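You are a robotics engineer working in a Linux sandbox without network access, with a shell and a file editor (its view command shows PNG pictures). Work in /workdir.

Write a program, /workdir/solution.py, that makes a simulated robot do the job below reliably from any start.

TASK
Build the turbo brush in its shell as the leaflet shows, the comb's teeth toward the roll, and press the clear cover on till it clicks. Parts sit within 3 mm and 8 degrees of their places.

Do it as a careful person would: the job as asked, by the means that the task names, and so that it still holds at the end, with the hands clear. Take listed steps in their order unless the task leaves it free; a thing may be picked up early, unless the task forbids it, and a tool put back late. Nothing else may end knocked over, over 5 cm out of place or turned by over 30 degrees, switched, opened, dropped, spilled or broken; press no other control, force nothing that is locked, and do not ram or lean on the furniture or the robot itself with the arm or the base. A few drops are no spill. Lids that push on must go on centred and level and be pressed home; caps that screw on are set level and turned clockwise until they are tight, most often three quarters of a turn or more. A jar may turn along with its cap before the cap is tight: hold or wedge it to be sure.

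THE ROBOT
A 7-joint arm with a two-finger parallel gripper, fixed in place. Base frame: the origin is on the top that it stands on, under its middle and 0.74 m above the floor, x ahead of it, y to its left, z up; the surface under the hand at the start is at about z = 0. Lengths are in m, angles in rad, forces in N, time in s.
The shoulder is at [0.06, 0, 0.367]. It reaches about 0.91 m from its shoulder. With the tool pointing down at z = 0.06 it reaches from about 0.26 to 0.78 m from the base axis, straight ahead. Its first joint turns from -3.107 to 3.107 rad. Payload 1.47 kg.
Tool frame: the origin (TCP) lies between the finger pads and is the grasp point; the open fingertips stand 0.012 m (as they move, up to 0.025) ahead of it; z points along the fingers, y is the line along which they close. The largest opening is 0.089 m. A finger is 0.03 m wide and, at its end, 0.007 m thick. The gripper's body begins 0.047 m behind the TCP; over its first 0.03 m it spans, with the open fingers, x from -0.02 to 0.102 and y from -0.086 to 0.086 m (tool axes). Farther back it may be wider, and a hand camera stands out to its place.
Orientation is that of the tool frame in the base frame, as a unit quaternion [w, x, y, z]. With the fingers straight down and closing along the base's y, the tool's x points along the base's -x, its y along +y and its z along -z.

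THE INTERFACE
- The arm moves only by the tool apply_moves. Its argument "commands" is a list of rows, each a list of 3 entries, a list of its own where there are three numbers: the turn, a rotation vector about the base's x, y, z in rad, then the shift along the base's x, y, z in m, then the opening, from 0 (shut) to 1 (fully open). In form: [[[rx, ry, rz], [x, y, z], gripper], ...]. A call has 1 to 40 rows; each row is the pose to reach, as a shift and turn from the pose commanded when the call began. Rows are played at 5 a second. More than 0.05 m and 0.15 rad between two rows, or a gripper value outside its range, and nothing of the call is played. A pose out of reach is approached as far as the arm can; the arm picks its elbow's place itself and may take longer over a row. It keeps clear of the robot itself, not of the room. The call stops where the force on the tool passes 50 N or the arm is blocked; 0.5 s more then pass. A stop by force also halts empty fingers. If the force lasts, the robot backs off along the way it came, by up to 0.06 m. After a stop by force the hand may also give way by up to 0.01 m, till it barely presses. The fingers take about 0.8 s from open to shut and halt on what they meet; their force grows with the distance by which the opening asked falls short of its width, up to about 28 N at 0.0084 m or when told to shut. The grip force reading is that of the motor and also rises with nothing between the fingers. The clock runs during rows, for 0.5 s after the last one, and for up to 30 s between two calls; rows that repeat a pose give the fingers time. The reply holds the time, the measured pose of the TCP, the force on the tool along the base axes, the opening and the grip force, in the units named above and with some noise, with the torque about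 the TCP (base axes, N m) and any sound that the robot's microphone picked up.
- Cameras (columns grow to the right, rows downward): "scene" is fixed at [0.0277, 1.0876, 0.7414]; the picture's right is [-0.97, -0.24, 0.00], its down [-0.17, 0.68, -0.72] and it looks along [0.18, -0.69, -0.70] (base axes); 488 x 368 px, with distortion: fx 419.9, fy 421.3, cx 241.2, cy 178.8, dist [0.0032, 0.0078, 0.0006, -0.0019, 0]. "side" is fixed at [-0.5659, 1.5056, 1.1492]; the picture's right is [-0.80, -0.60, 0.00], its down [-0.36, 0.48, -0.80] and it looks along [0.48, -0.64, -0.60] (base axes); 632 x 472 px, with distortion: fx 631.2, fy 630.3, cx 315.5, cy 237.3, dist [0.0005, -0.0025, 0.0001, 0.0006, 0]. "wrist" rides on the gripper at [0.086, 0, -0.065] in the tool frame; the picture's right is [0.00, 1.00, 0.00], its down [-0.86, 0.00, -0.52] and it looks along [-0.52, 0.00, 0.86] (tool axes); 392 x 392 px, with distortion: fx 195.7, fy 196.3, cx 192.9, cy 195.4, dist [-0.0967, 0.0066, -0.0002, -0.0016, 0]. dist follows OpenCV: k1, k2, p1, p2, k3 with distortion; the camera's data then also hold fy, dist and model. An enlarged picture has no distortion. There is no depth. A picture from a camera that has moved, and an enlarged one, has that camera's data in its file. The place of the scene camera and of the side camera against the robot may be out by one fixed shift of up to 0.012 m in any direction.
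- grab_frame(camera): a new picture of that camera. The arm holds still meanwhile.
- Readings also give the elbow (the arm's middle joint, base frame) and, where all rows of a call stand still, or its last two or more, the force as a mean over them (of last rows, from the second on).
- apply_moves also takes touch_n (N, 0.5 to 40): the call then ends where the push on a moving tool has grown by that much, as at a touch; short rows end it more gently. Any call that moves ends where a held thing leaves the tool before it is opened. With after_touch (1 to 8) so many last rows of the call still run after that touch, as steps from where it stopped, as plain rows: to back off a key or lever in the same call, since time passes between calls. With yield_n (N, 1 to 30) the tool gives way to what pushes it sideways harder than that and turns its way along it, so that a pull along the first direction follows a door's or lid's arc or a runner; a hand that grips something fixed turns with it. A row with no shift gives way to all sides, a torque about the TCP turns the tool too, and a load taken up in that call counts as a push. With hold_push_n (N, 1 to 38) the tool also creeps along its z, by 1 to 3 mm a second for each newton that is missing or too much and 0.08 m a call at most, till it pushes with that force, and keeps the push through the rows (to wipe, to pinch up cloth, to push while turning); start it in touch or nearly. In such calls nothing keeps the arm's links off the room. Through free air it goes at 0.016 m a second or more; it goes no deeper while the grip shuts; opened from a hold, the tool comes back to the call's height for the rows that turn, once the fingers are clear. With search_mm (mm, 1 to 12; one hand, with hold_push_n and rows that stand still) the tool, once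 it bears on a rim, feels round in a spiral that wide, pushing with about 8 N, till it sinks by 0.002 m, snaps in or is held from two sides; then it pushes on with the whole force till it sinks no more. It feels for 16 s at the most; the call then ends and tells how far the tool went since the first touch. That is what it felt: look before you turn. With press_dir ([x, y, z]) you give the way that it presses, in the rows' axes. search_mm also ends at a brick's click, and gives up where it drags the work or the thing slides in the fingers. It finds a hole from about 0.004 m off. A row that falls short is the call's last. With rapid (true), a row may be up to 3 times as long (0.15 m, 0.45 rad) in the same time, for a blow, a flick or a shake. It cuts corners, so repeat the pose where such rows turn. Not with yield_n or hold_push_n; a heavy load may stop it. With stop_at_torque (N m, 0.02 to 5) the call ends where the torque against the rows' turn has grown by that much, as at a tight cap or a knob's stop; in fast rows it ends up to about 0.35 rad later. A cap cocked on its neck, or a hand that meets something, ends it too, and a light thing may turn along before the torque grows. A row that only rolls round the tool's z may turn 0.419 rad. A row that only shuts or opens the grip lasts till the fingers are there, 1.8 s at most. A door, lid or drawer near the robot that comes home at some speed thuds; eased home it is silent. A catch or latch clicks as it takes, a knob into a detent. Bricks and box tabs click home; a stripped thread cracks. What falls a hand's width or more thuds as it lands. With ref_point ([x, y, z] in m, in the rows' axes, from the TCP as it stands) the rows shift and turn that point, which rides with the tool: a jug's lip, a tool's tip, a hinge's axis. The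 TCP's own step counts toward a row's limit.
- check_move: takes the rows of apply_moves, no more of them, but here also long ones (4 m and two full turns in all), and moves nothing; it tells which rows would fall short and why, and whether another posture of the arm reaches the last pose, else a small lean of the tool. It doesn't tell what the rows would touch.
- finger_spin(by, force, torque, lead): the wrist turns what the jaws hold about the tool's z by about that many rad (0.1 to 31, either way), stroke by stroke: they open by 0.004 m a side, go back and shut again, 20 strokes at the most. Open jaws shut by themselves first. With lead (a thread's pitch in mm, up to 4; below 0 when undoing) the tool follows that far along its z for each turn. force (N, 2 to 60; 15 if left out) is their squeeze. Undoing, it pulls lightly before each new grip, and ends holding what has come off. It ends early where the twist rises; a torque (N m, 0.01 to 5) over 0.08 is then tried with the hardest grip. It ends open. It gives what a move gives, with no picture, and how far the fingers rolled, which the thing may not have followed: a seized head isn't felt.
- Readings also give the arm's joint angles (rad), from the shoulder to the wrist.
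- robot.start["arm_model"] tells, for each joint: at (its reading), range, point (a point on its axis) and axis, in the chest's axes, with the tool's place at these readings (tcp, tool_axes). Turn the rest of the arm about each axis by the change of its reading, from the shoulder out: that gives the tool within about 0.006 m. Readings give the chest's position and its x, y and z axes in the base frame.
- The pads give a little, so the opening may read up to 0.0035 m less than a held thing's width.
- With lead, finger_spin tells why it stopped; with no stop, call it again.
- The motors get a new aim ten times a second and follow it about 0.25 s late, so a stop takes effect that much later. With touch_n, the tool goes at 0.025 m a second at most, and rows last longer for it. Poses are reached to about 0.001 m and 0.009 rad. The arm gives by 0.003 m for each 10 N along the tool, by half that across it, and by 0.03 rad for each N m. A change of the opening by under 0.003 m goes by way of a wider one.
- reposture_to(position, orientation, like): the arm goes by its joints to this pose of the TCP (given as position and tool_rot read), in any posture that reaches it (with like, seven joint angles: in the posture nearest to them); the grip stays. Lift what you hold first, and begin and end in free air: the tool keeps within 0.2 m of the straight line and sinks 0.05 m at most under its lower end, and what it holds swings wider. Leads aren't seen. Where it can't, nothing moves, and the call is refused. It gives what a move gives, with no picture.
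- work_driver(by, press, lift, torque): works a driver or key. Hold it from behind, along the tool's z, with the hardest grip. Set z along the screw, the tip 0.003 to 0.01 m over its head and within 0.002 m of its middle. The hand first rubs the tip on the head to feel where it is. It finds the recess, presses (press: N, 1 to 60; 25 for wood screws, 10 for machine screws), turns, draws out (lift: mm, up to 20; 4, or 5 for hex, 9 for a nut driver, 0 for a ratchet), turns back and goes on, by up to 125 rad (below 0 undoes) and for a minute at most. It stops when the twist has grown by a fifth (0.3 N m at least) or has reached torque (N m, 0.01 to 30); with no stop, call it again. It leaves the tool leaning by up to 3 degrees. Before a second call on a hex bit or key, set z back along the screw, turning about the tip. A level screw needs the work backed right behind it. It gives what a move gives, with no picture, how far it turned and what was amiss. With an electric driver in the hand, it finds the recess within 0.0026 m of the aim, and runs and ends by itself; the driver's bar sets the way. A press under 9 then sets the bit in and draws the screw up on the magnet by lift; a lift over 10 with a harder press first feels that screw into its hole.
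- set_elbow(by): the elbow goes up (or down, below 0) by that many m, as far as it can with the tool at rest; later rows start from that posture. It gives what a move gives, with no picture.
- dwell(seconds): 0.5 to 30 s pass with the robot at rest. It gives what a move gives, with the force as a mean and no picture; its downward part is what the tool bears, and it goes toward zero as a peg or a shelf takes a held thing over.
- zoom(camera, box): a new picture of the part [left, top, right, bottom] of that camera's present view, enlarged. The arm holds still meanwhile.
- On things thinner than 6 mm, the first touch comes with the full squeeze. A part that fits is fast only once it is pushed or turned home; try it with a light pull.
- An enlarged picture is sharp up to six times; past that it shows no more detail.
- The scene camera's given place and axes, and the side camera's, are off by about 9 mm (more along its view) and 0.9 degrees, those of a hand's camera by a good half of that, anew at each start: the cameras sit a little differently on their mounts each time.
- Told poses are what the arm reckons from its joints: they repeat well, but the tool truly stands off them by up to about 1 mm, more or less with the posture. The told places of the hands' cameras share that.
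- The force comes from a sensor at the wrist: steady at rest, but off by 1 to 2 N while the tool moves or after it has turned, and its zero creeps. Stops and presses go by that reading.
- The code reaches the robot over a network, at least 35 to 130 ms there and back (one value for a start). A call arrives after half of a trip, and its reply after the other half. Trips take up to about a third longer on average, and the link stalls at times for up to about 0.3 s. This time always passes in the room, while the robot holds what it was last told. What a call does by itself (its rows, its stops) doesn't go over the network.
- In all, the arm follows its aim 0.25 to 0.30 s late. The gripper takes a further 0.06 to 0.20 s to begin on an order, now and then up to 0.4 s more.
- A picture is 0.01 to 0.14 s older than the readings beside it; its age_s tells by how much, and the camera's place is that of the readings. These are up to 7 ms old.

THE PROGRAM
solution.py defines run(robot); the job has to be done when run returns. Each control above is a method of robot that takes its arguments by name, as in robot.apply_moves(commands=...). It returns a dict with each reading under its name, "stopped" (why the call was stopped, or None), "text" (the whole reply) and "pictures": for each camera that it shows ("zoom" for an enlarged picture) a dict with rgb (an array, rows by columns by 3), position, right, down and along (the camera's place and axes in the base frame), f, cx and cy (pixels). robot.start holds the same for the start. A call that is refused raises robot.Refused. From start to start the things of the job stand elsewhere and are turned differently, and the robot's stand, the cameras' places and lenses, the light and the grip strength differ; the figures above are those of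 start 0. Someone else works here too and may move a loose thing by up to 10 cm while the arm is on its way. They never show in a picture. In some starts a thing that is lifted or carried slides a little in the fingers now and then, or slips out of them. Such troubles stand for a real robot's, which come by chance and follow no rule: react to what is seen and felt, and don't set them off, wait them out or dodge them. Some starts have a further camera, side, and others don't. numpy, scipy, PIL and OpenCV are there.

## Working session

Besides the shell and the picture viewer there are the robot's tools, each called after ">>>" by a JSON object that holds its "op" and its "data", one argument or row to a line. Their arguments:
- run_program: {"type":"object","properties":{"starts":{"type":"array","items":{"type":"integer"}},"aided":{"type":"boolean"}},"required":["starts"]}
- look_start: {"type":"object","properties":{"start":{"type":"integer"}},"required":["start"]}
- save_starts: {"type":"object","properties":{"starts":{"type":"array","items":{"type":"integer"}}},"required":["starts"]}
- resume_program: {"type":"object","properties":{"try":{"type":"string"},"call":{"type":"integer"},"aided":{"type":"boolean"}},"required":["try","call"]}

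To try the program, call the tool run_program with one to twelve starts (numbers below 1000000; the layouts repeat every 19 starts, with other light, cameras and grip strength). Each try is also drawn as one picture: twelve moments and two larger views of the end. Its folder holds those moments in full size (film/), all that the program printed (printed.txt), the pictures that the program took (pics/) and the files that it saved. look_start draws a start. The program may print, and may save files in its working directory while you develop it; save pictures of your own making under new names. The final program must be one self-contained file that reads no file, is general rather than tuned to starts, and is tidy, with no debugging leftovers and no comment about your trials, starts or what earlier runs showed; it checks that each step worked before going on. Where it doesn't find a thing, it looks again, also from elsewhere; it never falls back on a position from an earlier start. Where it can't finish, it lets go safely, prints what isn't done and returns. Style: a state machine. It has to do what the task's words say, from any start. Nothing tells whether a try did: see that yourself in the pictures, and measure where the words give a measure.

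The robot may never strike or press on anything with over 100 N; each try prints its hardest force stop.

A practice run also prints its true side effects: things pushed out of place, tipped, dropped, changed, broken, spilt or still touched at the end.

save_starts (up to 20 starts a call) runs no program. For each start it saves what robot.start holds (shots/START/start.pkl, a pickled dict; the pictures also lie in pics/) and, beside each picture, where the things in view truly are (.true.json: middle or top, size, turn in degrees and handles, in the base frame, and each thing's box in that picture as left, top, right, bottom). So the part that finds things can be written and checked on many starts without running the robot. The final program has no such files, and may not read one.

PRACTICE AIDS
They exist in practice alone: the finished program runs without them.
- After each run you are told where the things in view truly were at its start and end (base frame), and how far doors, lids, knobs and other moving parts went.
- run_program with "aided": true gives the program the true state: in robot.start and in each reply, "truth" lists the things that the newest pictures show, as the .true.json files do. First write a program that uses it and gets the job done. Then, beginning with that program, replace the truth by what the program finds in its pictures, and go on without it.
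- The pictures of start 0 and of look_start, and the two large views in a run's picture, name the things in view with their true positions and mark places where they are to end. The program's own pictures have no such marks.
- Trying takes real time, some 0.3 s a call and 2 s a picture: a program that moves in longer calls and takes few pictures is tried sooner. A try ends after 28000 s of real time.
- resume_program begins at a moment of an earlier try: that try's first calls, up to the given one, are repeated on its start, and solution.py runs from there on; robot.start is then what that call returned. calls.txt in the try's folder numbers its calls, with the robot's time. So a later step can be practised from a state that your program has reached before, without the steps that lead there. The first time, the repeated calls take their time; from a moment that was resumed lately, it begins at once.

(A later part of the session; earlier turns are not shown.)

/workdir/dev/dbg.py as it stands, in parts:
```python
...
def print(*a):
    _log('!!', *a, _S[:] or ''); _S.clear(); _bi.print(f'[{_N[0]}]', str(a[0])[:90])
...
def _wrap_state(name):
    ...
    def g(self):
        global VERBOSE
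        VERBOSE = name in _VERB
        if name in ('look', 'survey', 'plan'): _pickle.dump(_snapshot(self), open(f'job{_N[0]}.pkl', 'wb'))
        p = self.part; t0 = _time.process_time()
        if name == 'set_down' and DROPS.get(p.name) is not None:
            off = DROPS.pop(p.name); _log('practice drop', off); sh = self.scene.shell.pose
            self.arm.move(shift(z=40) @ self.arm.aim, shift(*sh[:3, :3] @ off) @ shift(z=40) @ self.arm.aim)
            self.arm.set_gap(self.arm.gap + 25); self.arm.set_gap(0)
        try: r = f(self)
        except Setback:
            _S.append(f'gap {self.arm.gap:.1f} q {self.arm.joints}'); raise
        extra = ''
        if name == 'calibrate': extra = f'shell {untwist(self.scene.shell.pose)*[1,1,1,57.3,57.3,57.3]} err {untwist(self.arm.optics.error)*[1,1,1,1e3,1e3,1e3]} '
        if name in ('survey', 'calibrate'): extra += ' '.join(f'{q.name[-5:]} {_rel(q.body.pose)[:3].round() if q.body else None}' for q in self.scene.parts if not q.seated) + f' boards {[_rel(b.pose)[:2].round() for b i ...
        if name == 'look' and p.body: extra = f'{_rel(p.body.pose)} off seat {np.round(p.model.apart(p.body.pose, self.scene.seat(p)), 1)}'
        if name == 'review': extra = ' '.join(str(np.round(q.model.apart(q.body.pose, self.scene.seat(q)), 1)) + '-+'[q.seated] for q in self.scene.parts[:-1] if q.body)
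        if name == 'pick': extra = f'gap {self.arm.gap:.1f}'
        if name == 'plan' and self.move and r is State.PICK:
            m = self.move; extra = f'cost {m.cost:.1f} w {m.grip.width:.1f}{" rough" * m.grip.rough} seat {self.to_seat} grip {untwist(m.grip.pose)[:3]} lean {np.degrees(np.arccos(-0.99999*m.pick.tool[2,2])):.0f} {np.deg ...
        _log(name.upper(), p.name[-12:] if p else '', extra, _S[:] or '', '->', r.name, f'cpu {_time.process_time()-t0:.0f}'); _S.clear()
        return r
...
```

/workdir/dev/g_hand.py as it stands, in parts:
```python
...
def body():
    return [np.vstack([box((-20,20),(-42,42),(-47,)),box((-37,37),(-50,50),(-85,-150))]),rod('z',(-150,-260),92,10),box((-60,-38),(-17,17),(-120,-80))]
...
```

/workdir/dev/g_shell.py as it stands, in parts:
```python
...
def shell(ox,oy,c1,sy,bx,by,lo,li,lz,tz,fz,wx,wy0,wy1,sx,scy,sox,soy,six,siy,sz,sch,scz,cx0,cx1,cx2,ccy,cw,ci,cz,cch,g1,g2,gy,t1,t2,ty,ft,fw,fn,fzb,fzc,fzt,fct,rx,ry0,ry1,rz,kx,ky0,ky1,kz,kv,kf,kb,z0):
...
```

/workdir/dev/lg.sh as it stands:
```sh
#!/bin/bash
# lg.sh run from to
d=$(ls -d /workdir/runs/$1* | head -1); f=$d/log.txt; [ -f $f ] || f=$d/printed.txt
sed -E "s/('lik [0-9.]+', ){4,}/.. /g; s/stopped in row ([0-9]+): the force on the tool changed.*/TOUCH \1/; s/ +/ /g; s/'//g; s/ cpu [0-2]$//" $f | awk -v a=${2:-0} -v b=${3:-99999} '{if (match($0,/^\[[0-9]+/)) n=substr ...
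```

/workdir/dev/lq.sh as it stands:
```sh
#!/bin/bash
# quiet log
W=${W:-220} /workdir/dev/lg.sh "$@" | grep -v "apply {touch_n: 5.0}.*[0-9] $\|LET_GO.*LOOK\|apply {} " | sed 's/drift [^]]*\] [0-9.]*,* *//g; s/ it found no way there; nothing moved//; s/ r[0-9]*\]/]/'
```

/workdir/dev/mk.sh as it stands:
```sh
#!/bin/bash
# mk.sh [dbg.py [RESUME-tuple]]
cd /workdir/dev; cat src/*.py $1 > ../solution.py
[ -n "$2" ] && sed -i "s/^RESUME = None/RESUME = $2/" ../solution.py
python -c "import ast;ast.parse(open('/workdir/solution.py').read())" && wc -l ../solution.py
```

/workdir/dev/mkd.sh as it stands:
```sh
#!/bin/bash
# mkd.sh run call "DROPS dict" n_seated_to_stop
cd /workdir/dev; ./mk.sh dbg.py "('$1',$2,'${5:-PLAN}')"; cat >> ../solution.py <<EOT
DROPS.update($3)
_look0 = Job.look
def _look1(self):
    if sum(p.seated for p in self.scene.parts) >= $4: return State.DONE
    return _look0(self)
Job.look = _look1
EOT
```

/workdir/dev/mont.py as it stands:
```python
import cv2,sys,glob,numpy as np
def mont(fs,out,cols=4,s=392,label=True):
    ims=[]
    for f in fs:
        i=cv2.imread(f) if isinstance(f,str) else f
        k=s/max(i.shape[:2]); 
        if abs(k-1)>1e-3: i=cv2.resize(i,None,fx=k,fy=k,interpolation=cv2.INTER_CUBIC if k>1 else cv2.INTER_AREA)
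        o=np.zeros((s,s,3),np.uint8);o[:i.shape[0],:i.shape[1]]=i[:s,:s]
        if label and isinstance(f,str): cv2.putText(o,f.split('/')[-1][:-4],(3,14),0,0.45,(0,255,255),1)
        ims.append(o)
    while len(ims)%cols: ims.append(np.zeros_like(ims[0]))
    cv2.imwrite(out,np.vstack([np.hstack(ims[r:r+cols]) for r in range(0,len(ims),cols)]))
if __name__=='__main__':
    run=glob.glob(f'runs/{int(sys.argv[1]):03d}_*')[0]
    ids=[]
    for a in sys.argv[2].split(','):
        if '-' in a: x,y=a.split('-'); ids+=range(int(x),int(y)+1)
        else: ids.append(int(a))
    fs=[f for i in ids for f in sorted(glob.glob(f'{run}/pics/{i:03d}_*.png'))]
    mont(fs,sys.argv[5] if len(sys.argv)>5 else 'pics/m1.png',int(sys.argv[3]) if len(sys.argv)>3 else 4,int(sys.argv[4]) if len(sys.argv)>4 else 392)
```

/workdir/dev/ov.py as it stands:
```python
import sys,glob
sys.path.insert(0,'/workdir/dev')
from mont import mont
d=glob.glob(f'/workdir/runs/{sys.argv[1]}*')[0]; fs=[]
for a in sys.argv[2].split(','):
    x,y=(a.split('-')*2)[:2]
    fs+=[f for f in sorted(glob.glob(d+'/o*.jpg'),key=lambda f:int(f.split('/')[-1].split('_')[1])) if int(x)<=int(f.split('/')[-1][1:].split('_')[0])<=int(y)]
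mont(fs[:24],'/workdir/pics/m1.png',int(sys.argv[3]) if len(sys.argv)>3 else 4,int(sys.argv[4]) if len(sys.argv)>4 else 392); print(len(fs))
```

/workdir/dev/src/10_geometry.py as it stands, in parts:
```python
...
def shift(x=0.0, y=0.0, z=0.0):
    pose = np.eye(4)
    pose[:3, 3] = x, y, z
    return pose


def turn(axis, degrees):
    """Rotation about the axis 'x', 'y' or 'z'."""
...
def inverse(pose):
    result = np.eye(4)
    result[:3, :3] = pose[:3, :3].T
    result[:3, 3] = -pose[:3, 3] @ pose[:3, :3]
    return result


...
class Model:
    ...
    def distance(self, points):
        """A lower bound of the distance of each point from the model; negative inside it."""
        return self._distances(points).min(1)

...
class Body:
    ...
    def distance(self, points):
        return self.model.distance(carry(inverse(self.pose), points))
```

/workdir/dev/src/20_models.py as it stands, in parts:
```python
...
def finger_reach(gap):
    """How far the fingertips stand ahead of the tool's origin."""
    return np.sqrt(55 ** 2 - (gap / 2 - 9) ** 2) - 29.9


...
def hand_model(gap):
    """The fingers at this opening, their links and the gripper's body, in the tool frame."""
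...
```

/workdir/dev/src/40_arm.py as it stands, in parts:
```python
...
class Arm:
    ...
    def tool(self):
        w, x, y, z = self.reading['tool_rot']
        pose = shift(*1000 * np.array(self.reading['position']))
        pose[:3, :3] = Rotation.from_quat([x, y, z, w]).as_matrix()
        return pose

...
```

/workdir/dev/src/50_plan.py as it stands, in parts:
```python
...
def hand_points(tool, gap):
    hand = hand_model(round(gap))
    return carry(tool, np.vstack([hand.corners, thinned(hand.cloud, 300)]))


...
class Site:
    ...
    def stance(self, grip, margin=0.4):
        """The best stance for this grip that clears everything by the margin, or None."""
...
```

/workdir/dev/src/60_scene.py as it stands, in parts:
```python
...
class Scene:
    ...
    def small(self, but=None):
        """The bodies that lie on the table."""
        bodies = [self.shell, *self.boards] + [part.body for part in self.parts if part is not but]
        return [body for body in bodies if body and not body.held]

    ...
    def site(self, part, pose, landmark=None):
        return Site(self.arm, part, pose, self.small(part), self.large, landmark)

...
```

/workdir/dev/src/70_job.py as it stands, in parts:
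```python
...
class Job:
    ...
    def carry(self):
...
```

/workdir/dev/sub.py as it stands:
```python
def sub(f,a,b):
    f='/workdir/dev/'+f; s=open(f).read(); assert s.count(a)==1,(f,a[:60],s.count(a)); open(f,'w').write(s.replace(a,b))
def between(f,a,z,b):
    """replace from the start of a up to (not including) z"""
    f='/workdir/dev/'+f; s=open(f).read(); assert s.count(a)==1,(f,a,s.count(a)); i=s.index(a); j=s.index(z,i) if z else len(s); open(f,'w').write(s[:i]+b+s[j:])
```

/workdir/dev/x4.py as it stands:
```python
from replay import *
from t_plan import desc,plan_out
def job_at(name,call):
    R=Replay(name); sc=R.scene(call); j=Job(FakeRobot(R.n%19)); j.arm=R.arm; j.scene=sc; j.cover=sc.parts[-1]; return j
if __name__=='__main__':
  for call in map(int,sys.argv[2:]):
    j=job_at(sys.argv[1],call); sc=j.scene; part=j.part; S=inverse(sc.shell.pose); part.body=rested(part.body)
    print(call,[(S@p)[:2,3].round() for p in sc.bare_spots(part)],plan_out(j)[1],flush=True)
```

View /workdir/pics/m1.png

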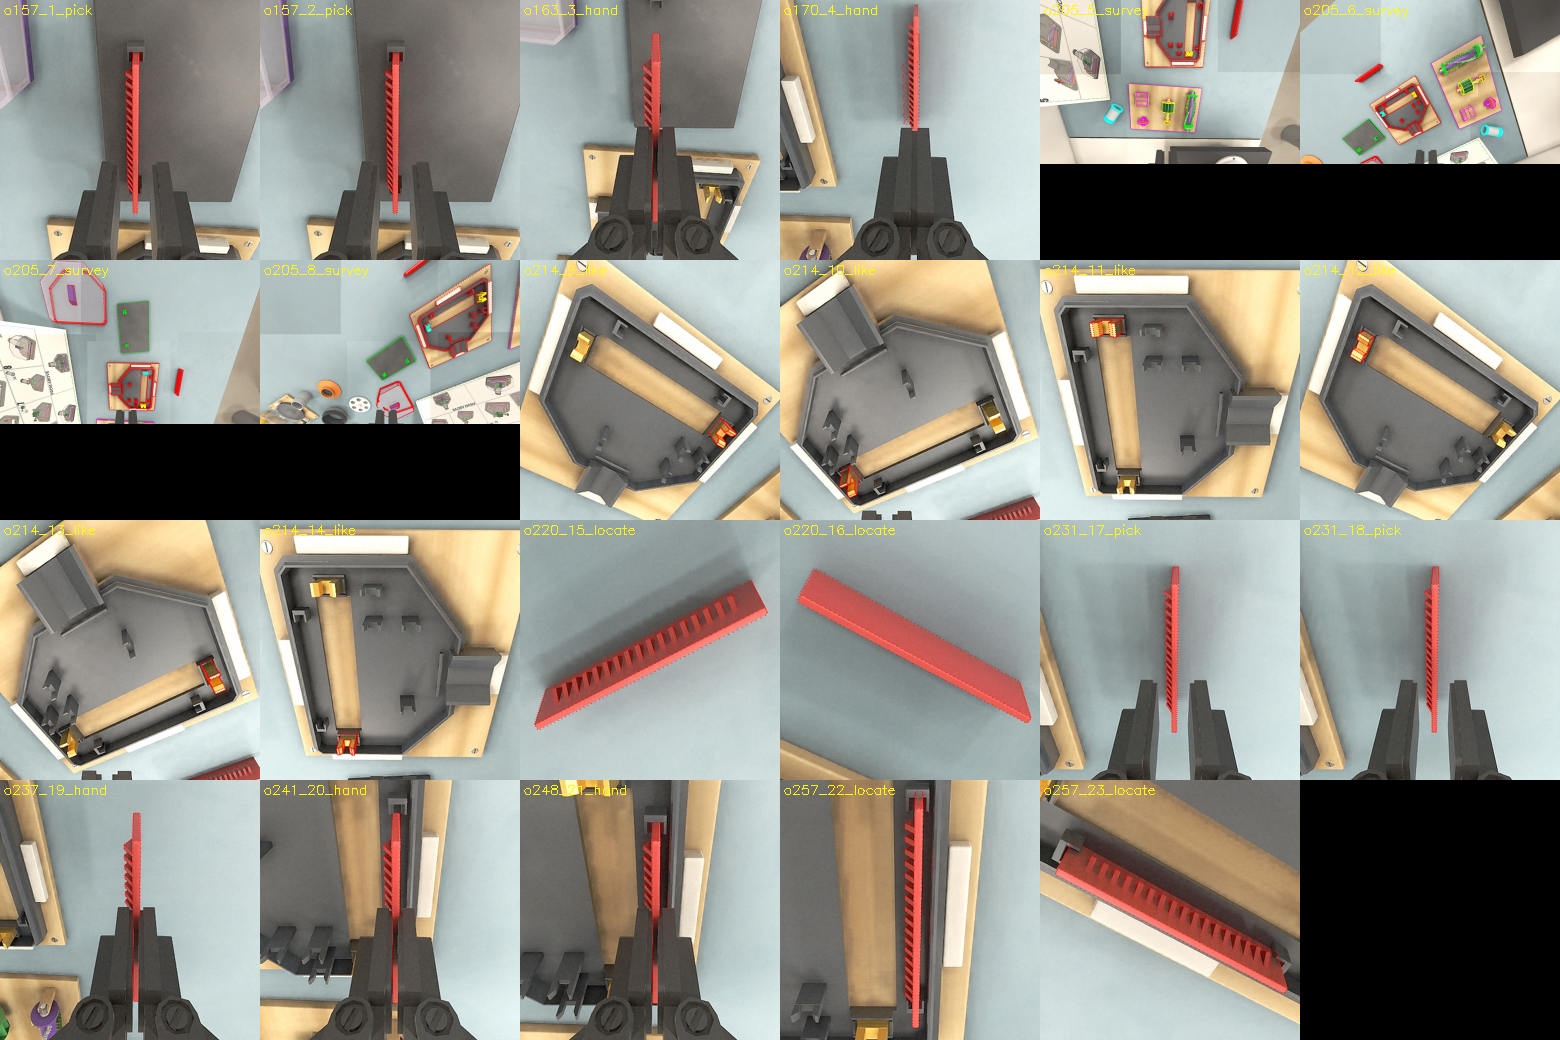

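```bash
cd /workdir/dev; W=190 ./lq.sh 027_start13 268 336 | grep "apply" | head; python - <<'EOF'
from sub import *
sub('dbg.py',"shift(*sh[:3, :3] @ off) @ shift(z=40) @ self.arm.aim)","shift(*sh[:3, :3] @ off[:3]) @ shift(z=40) @ self.arm.aim @ turn('x', (*off, 0, 0)[3]) @ turn('y', (*off, 0, 0)[4]))")
EOF
./mkd.sh 027_start9 144 "{'comb':(30,-110,-10,35)}" 3
```

```text
[273 t339] apply {touch_n: 5.0} [ 94.21 -29.96 51.5 ] F [0.7 0.2 0.5] T [ 0.06 -0.02 -0.04] 10.1 TOUCH 7
[293 t364] apply {touch_n: 5.0} [ 93.71 -28.96 51.2 ] F [ 0. -0.2 -0.3] T [-0.02 -0.02 0.02] 6.7 TOUCH 7
[313 t390] apply {touch_n: 5.0} [ 83.7 -24.66 56.49] F [-0. -0.2 0.8] T [ 0.02 0.04 -0.02] 6.7 TOUCH 5
1920 ../solution.py
```

>>> {"op": "resume_program", "data": {
  "try": "027_start9",
  "call": 144,
  "aided": true
}}

```text
start 9: the program ran to its end; ended at 362 s after 146 calls; force stops 0; side effects: none; picture: runs/032_start9/film.png
truly, at the start (base frame, m): red comb middle [0.716, 0.236, 0.024], turned 5.0 degrees; bearing block middle [0.376, 0.292, 0.013], turned 2.0 degrees; bearing block middle [0.421, 0.377, 0.013], turned 24.0 degrees; small brush roll middle [0.255, 0.145, 0.034], turned -3.0 degrees; green turbine middle [0.258, 0.225, 0.034], turned -3.0 degrees; orange gear middle [0.219, 0.317, 0.034], turned -3.0 degrees; hose neck middle [0.244, 0.431, 0.019], turned 50.0 degrees; clear turbo brush cover middle [0.801, 0.384, 0.029], turned -92.0 degrees; turbo brush shell middle [0.505, 0.208, 0.026], turned 0.0 degrees; axle board middle [0.26, 0.239, 0.019], turned -3.0 degrees
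truly, at the end (base frame, m): red comb middle [0.504, 0.141, 0.028], turned 0.0 degrees; bearing block middle [0.437, 0.162, 0.026], turned 0.0 degrees; bearing block middle [0.573, 0.162, 0.026], turned -180.0 degrees; small brush roll middle [0.255, 0.145, 0.034], turned -3.0 degrees; green turbine middle [0.258, 0.225, 0.034], turned -3.0 degrees; orange gear middle [0.219, 0.317, 0.034], turned -3.0 degrees; hose neck middle [0.244, 0.431, 0.019], turned 50.0 degrees; clear turbo brush cover middle [0.801, 0.384, 0.029], turned -92.0 degrees; turbo brush shell middle [0.505, 0.208, 0.026], turned 0.0 degrees; comb board middle [0.718, 0.206, 0.011], turned 5.0 degrees; axle board middle [0.26, 0.239, 0.019], turned -3.0 degrees; turbo brush leaflet middle [0.505, 0.535, 0.133], turned 0.0 degrees
[170] SET_DOWN: the comb has slipped out
[290] Not in place: brush roll, gear, turbine, hose neck, cover
```

```bash
cd /workdir/dev; W=230 ./lq.sh 032_start9 171 | head -50; python ov.py 032 215-999 6 260
```

```text
[172 t215] RECOVER comb -> SURVEY
[204 t232] SURVEY comb comb [ 30. -159. 2.] roll [-249. -63. 34.] gear [-286. 110. 33.] rbine [-247. 17. 32.] neck [-261. 223. 19.] cover [296. 177. -1.] boards [array([211., 27.]), array([-245., 31.])] [sea 0.67, sea 0.77, se
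[204 t232] LOOK comb [ 29.69 -159.08 2.26 -75.65 0.25 0.19] off seat [86. 75.6] -> REVIEW
[213 t267] REVIEW comb [0.7 0.4]+ [1.1 1.2]+ [86. 75.6]- [250. 3.]- [261.7 2.8]- [230.8 3.1]- [301.6 50.3]- [lik 0.81, lik 0.79] -> LO
[219 t275] LOOK comb [ 29.63 -159.44 1.43 -75.01 -0.1 0.07] off seat [86.5 75. ] [loc 0.86] -> PLAN
[225 t275] PLAN comb cost 4.4 w 30.2 seat False grip [ -0. -19.39 9.8 ] lean 0 15 to [-11. -4. 43.] -> PICK
[232 t287] apply {touch_n: 2} [ 30.14 -145.22 23.74] F [-0.1 -0.2 0.5] T [ 0.02 0.02 -0. ] 40.8 TOUCH 6
[235 t295] PICK comb gap 29.9 [edge 0.79, edge 0.79] -> CARRY
[239 t300] CARRY comb [hand 0.77 [-0.4 0.2 0.2 -0.5 0.2 0.2]] -> SET_DOWN
[242 t301] apply {touch_n: 2.5} [-10.1 15.59 63.66] F [-0.2 0. -0.1] T [-0. -0.02 -0. ] 29.9 TOUCH 13
[242 t304] SET_DOWN comb [hand 0.76 [-0. -0. -0. -0.4 -0. -0.1], ] -> LET_GO
[251 t315] LOOK comb [ -11.65 25.91 44.65 0.15 -128.9 125.47] off seat [80.1 88.5] [loc 0.87] -> PLAN
[257 t315] PLAN comb cost 5.7 w 6.6 seat True grip [ -0. -10.31 44.27] lean 60 0 to [ -0. -69. 13.] -> PICK
[266 t332] PICK comb gap 2.9 [edge 0.81, edge 0.81] -> CARRY
[272 t339] CARRY comb [hand 0.74 [-0.7 0.4 -0.7 0.9 -0.3 0. ]] -> SET_DOWN
[276 t342] apply {touch_n: 3} [ -3.32 -69.21 73.05] F [ 0.1 0.5 -0.3] T [-0.07 0.01 0. ] 2.9 
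[277 t344] apply {touch_n: 2} [ -5.82 -69.41 73.55] F [ 0.8 -0.4 0.2] T [ 0.06 -0.04 -0. ] 2.9 TOUCH 8
[278 t346] apply {touch_n: 3} [ -0.83 -69.11 67.55] F [ 0.5 0.2 -0.4] T [-0.04 -0.02 0.01] 2.9 
[279 t349] apply {touch_n: 3} [ -0.73 -69.01 60.95] F [ 0.1 -0.1 0.4] T [ 0.02 -0.01 -0. ] 2.9 TOUCH 5
[281 t351] SET_DOWN comb [hand 0.77 [ 0.1 0. -0. 0. 0.1 -0.1], hand 0.77 [-0. 0. 0. 0. -0.2 -0. ]] -> LET_GO
[290 t362] LOOK comb [ -0.22 -69.01 13.07 -0.49 0.14 0. ] off seat [0.2 0.5] [loc 0.87] -> LOOK cpu 4
[290 t362] !! Not in place: brush roll, gear, turbine, hose neck, cover 
15
```

View /workdir/pics/m1.png

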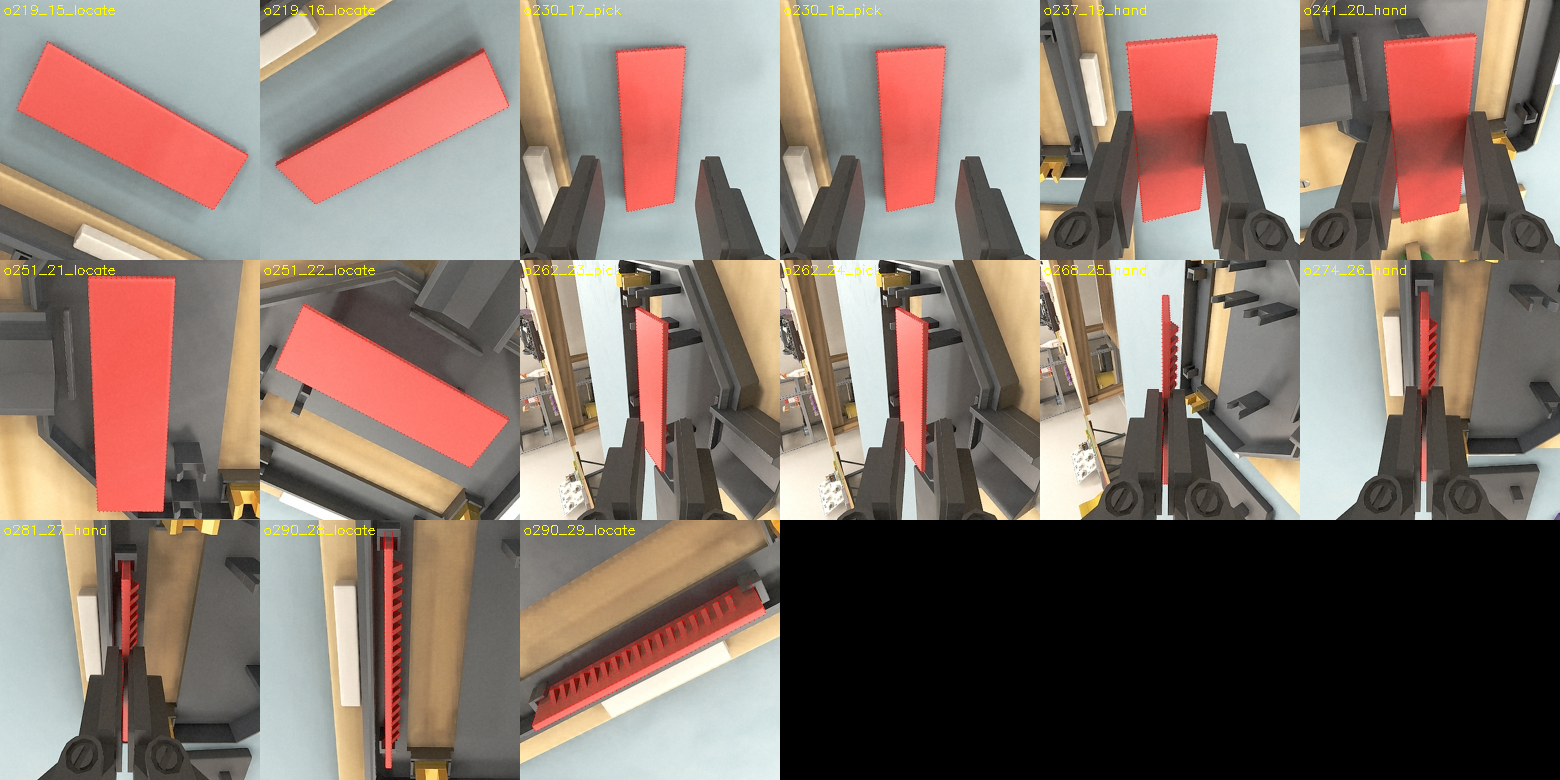

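```bash
cd /workdir/dev; export OMP_NUM_THREADS=1 OPENBLAS_NUM_THREADS=1; cat > x5.py <<'EOF'
from x4 import *
for call,at,gap,gp in ((261,(94.21,-29.96,51.5),10.1,(32,0,47.29)),(281,(93.71,-28.96,51.2),6.7,(32,0,47.29)),(301,(83.7,-24.66,56.49),6.7,(28.43,0,46.97)),(321,None,6.7,(35.57,0,46.97))):
    j=job_at('027_start13',call); sc=j.scene; p=j.part; S=sc.shell.pose; site=sc.site(p,p.body.pose)
    for g in p.grips:
        if np.abs(g.pose[:3,3]-gp).max()<0.05 and g.width==3 and site.stance(g):
            t=site.stance(g).tool.copy(); loc=carry(inverse(S),t[:3,3])
            if at: t[:3,3]=carry(S,at)
            h=hand_model(round(gap)); pts=np.vstack([carry(b.pose,b.model.cloud) for b in sc.small()]); own=np.arange(len(pts))>=sum(len(b.model.cloud) for b in sc.small()[:5])
            q=carry(inverse(t),pts); d=h.distance(q); i=np.argsort(d)[[0,5,30]]
            print(call,loc,'x',(inverse(S)@t)[:3,0],'z',(inverse(S)@t)[:3,2],'d',d[i],'\n   hand',q[i].round().tolist(),'shell',carry(inverse(S),pts[i]).round().tolist(),'low',hand_points(t,gap)[:,2].min().round())
EOF
timeout 400 python x5.py 2>&1 | cut -c1-300 | head -30; ./mkd.sh 027_start15 150 "{'comb':(-20,-115,-10,-35)}" 3
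```

```text
261 [ 95.45 -35.68  47.51] x [-0.92 -0.38 -0.  ] z [ 0.34 -0.81 -0.49] d [2.83 2.83 2.83] 
   hand [[-11.0, 2.0, 26.0], [14.0, 2.0, 24.0], [-12.0, 2.0, 24.0]] shell [[113.0, -46.0, 37.0], [89.0, -54.0, 38.0], [113.0, -44.0, 38.0]] low 27.0
261 [ 95.45 -35.68  47.51] x [0.92 0.38 0.  ] z [ 0.34 -0.81 -0.49] d [2.83 2.83 2.83] 
   hand [[-14.0, -2.0, 24.0], [7.0, -2.0, 24.0], [14.0, -2.0, 24.0]] shell [[89.0, -54.0, 38.0], [108.0, -46.0, 38.0], [115.0, -43.0, 38.0]] low 27.0
281 [ 95.35 -35.72  46.76] x [-0.93 -0.38  0.  ] z [ 0.33 -0.81 -0.48] d [1.43 1.43 2.15] 
   hand [[-3.0, 2.0, 25.0], [9.0, 2.0, 25.0], [10.0, 2.0, 27.0]] shell [[105.0, -47.0, 37.0], [93.0, -52.0, 37.0], [93.0, -54.0, 36.0]] low 28.0
281 [ 95.35 -35.72  46.76] x [ 0.93  0.38 -0.  ] z [ 0.33 -0.81 -0.48] d [1.43 1.43 2.15] 
   hand [[-13.0, -2.0, 25.0], [-4.0, -2.0, 25.0], [-10.0, -2.0, 27.0]] shell [[90.0, -53.0, 37.0], [98.0, -50.0, 37.0], [93.0, -54.0, 36.0]] low 28.0
301 [ 92.19 -37.49  46.82] x [-0.85 -0.51 -0.08] z [ 0.49 -0.73 -0.48] d [3.16 3.8  5.42] 
   hand [[19.0, 13.0, 13.0], [19.0, 12.0, 14.0], [19.0, 16.0, 15.0]] shell [[72.0, -38.0, 37.0], [72.0, -39.0, 38.0], [72.0, -38.0, 33.0]] low 33.0
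301 [ 92.19 -37.49  46.82] x [0.85 0.51 0.08] z [ 0.49 -0.73 -0.48] d [3.16 3.8  5.42] 
   hand [[-19.0, -13.0, 13.0], [-19.0, -12.0, 14.0], [-19.0, -16.0, 15.0]] shell [[72.0, -38.0, 37.0], [72.0, -39.0, 38.0], [72.0, -38.0, 33.0]] low 33.0
321 [ 98.68 -34.96  46.74] x [-0.97 -0.23  0.08] z [ 0.16 -0.86 -0.48] d [0.94 1.53 2.  ] 
   hand [[-10.0, 3.0, 25.0], [-0.0, 2.0, 26.0], [-8.0, -2.0, 26.0]] shell [[112.0, -54.0, 32.0], [103.0, -57.0, 32.0], [111.0, -57.0, 35.0]] low 23.0
321 [ 98.68 -34.96  46.74] x [ 0.97  0.23 -0.08] z [ 0.16 -0.86 -0.48] d [0.94 1.53 2.  ] 
   hand [[10.0, -3.0, 25.0], [0.0, -2.0, 26.0], [-10.0, -2.0, 19.0]] shell [[112.0, -54.0, 32.0], [103.0, -57.0, 32.0], [92.0, -53.0, 37.0]] low 23.0
1920 ../solution.py
```

>>> {"op": "resume_program", "data": {
  "try": "027_start15",
  "call": 150,
  "aided": true
}}

```text
start 15: the program ran to its end; ended at 497 s after 178 calls; force stops 0; side effects: none; picture: runs/033_start15/film.png
truly, at the start (base frame, m): red comb middle [0.135, -0.431, 0.024], turned -106.0 degrees; bearing block middle [0.428, -0.238, 0.013], turned -140.0 degrees; bearing block middle [0.097, -0.298, 0.013], turned -29.0 degrees; small brush roll middle [0.2, 0.003, 0.034], turned -88.0 degrees; green turbine middle [0.28, 0.007, 0.034], turned -88.0 degrees; orange gear middle [0.369, 0.053, 0.034], turned -88.0 degrees; hose neck middle [0.429, 0.145, 0.019], turned -70.0 degrees; clear turbo brush cover middle [0.298, -0.459, 0.029], turned -111.0 degrees; turbo brush shell middle [0.258, -0.205, 0.026], turned -90.0 degrees; turbo brush leaflet middle [0.569, -0.144, 0.133], turned -92.0 degrees; axle board middle [0.295, 0.005, 0.019], turned -88.0 degrees; comb board middle [0.107, -0.423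, 0.011], turned -106.0 degrees
truly, at the end (base frame, m): red comb middle [0.148, -0.157, 0.004], turned -90.0 degrees; bearing block middle [0.213, -0.273, 0.026], turned -90.0 degrees; bearing block middle [0.212, -0.137, 0.026], turned 91.0 degrees; small brush roll middle [0.2, 0.003, 0.034], turned -88.0 degrees; green turbine middle [0.28, 0.007, 0.034], turned -88.0 degrees; orange gear middle [0.369, 0.053, 0.034], turned -88.0 degrees; hose neck middle [0.429, 0.145, 0.019], turned -70.0 degrees; clear turbo brush cover middle [0.298, -0.459, 0.029], turned -111.0 degrees; turbo brush shell middle [0.258, -0.205, 0.026], turned -90.0 degrees; axle board middle [0.295, 0.005, 0.019], turned -88.0 degrees; comb board middle [0.107, -0.423, 0.011], turned -106.0 degrees; turbo brush leaflet middle [0.569, -0.144, 0.133], turned -92.0 degrees
[176] SET_DOWN: the comb has slipped out
[246] PICK: the fingers did not close on the comb as they should
[255] PLAN: there is no way to grip the comb
[261] PLAN: there is no way to grip the comb
[267] PLAN: there is no way to grip the comb
[273] PLAN: there is no way to grip the comb
[279] PLAN: there is no way to grip the comb
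[285] PLAN: there is no way to grip the comb
[291] PLAN: there is no way to grip the comb
[297] PLAN: there is no way to grip the comb
[303] PLAN: there is no way to grip the comb
[309] PLAN: there is no way to grip the comb
[315] PLAN: there is no way to grip the comb
[321] PLAN: there is no way to grip the comb
[328] Not in place: comb, brush roll, gear, turbine, hose neck, cover
```

```bash
cd /workdir/dev; W=250 ./lq.sh 033_start15 177 262 | head -30; python ov.py 033 222-255 5 310
```

```text
[178 t255] RECOVER comb -> SURVEY
[214 t277] SURVEY comb comb [ -12. -129. 2.] roll [-207. -58. 34.] gear [-258. 110. 34.] rbine [-212. 22. 34.] neck [-350. 171. 19.] cover [253. 40. -1.] boards [array([ 226., -124.]), array([-211., 36.])] [sea 0.68, sea 0.74, sea 0.77, sea 0.73
[214 t277] LOOK comb [ -11.77 -128.87 2.13 -75.35 1.22 -1.08] off seat [53.9 75.4] -> REVIEW
[224 t310] REVIEW comb [0.9 1.3]+ [0.7 0.8]+ [53.9 75.4]- [207.9 1.9]- [238.1 2.3]- [195.5 1.6]- [364.3 20.7]- [lik 0.81, lik 0.79] -> LOOK
[231 t319] LOOK comb [ -11.52 -128.83 1.5 -75.84 0.9 -1.02] off seat [54.1 75.8] [loc 0.81] -> PLAN
[237 t319] PLAN comb cost 6.8 w 32.6 rough seat False grip [ 43.57 -23.73 1.69] lean 0 0 to [268. 185. 2.] -> PICK cpu 3
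[246 t340] !! PICK: the fingers did not close on the comb as they should [edge 0.59, edge 0.59, gap 43.7 q [-1.35 0.36 0.07 2.96 0.13 -0.19 1.2 ]]
[248 t345] RECOVER comb -> LOOK
[255 t356] LOOK comb [ -47.68 -124.89 1.36 -71.41 0.08 0.19] off seat [68.5 71.4] [loc 0.79] -> PLAN cpu 3
[255 t356] !! PLAN: there is no way to grip the comb [gap 43.7 q [-0.74 -0.18 -0.05 2.86 -0.41 0.78 -0.46]]
[255 t356] RECOVER comb -> LOOK
[261 t369] LOOK comb [ -48.15 -125.12 1.24 -70.93 0.03 0. ] off seat [69. 70.9] [loc 0.85] -> PLAN
[261 t369] !! PLAN: there is no way to grip the comb [gap 43.7 q [-1.42 -0.25 -0.02 2.91 0.32 0.81 0.4 ]]
[261 t369] RECOVER comb -> LOOK
12
```

View /workdir/pics/m1.png

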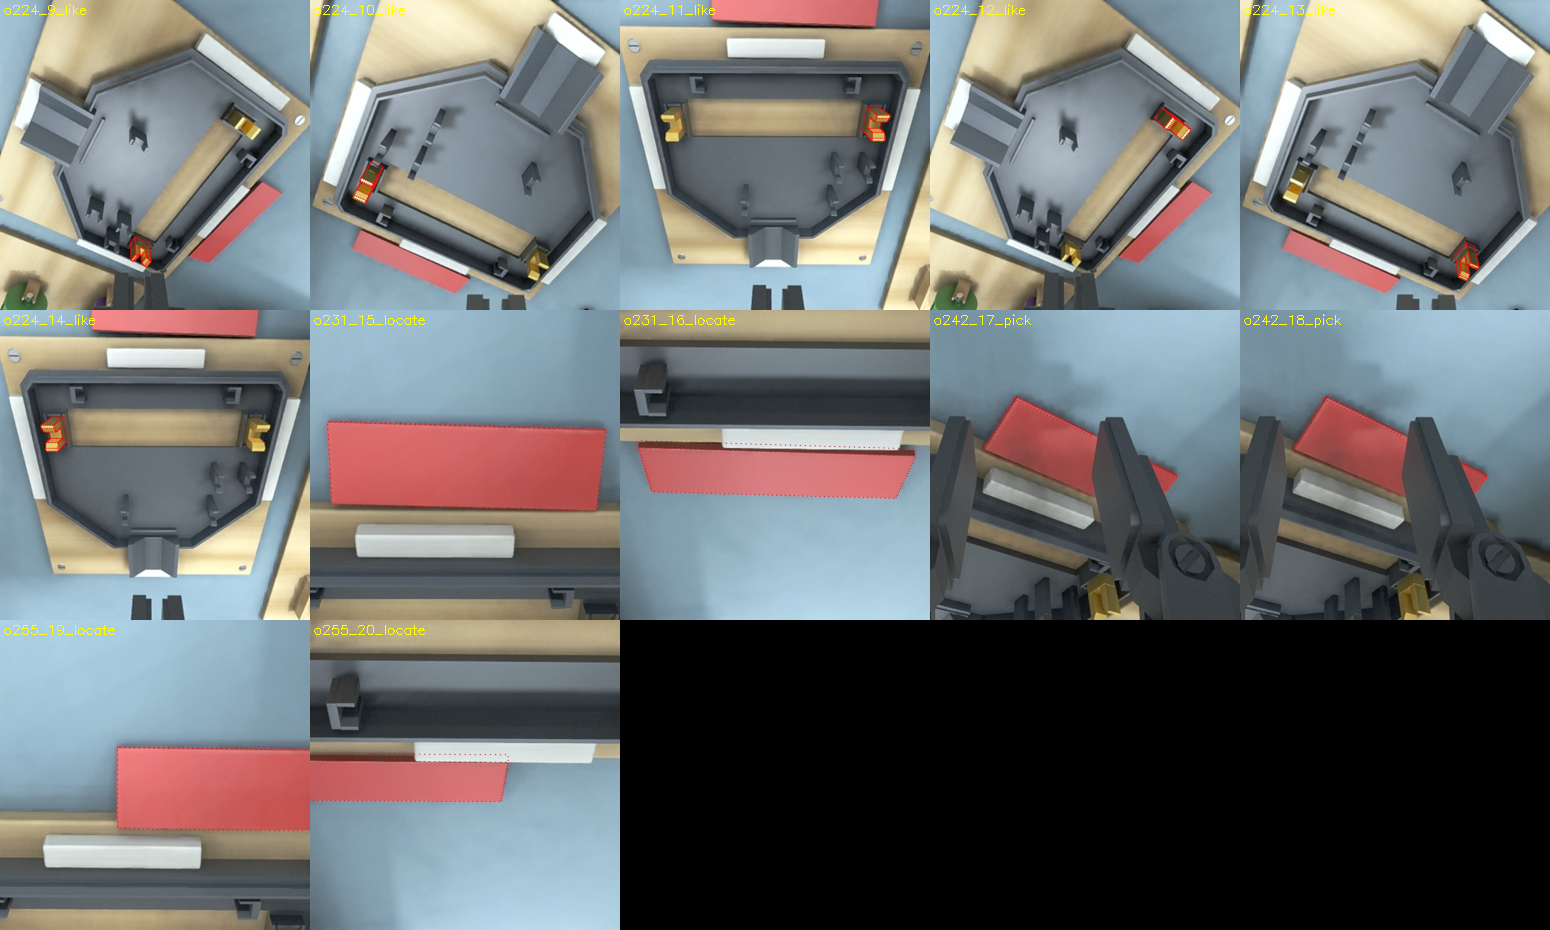

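```bash
cd /workdir/dev; export OMP_NUM_THREADS=1 OPENBLAS_NUM_THREADS=1; cat > x5.py <<'EOF'
from x4 import *
for call,at,gap,gp in ((261,(94.21,-29.96,51.5),10.1,(32,0,47.29)),(281,(93.71,-28.96,51.2),6.7,(32,0,47.29)),(301,(83.7,-24.66,56.49),6.7,(28.43,0,46.97)),(321,None,6.7,(35.57,0,46.97))):
    j=job_at('027_start13',call); sc=j.scene; p=j.part; S=sc.shell.pose; site=sc.site(p,p.body.pose)
    g=next(g for g in p.grips if np.abs(g.pose[:3,3]-gp).max()<0.05 and g.width==3 and site.stance(g))
    t=site.stance(g).tool.copy()
    if at: t[:3,3]=carry(S,at)
    h=hand_model(round(gap))
    for name,b in [('shell',sc.shell)]+[(q.name[-8:],q.body) for q in sc.parts]:
        q=carry(inverse(t)@b.pose,b.model.cloud); d=h.distance(q); i=np.argsort(d)[[0,6]]
        if d.min()<9 and name!='comb': print(call,name,d[i],np.abs(q[i]).round(1).tolist())
print(finger_reach(7))
EOF
timeout 400 python x5.py 2>&1 | cut -c1-200 | head -30
```

```text
261 shell [3.59 4.79] [[12.6, 22.9, 9.5], [13.4, 24.1, 7.3]]
261 ng block [8.05 8.18] [[23.6, 13.1, 5.6], [23.7, 19.3, 9.1]]
281 shell [3.8  5.24] [[19.3, 14.2, 25.1], [20.7, 14.6, 24.0]]
281 ng block [8.12 8.21] [[23.6, 12.5, 6.7], [23.7, 18.7, 10.1]]
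301 shell [4.6  6.12] [[10.7, 22.4, 19.1], [12.7, 20.6, 21.9]]
301 ng block [3.16 3.95] [[18.7, 13.2, 12.9], [19.4, 13.0, 12.3]]
321 shell [2.76 2.97] [[5.1, 39.7, 30.5], [10.3, 42.2, 34.1]]
24.8243090408641
```

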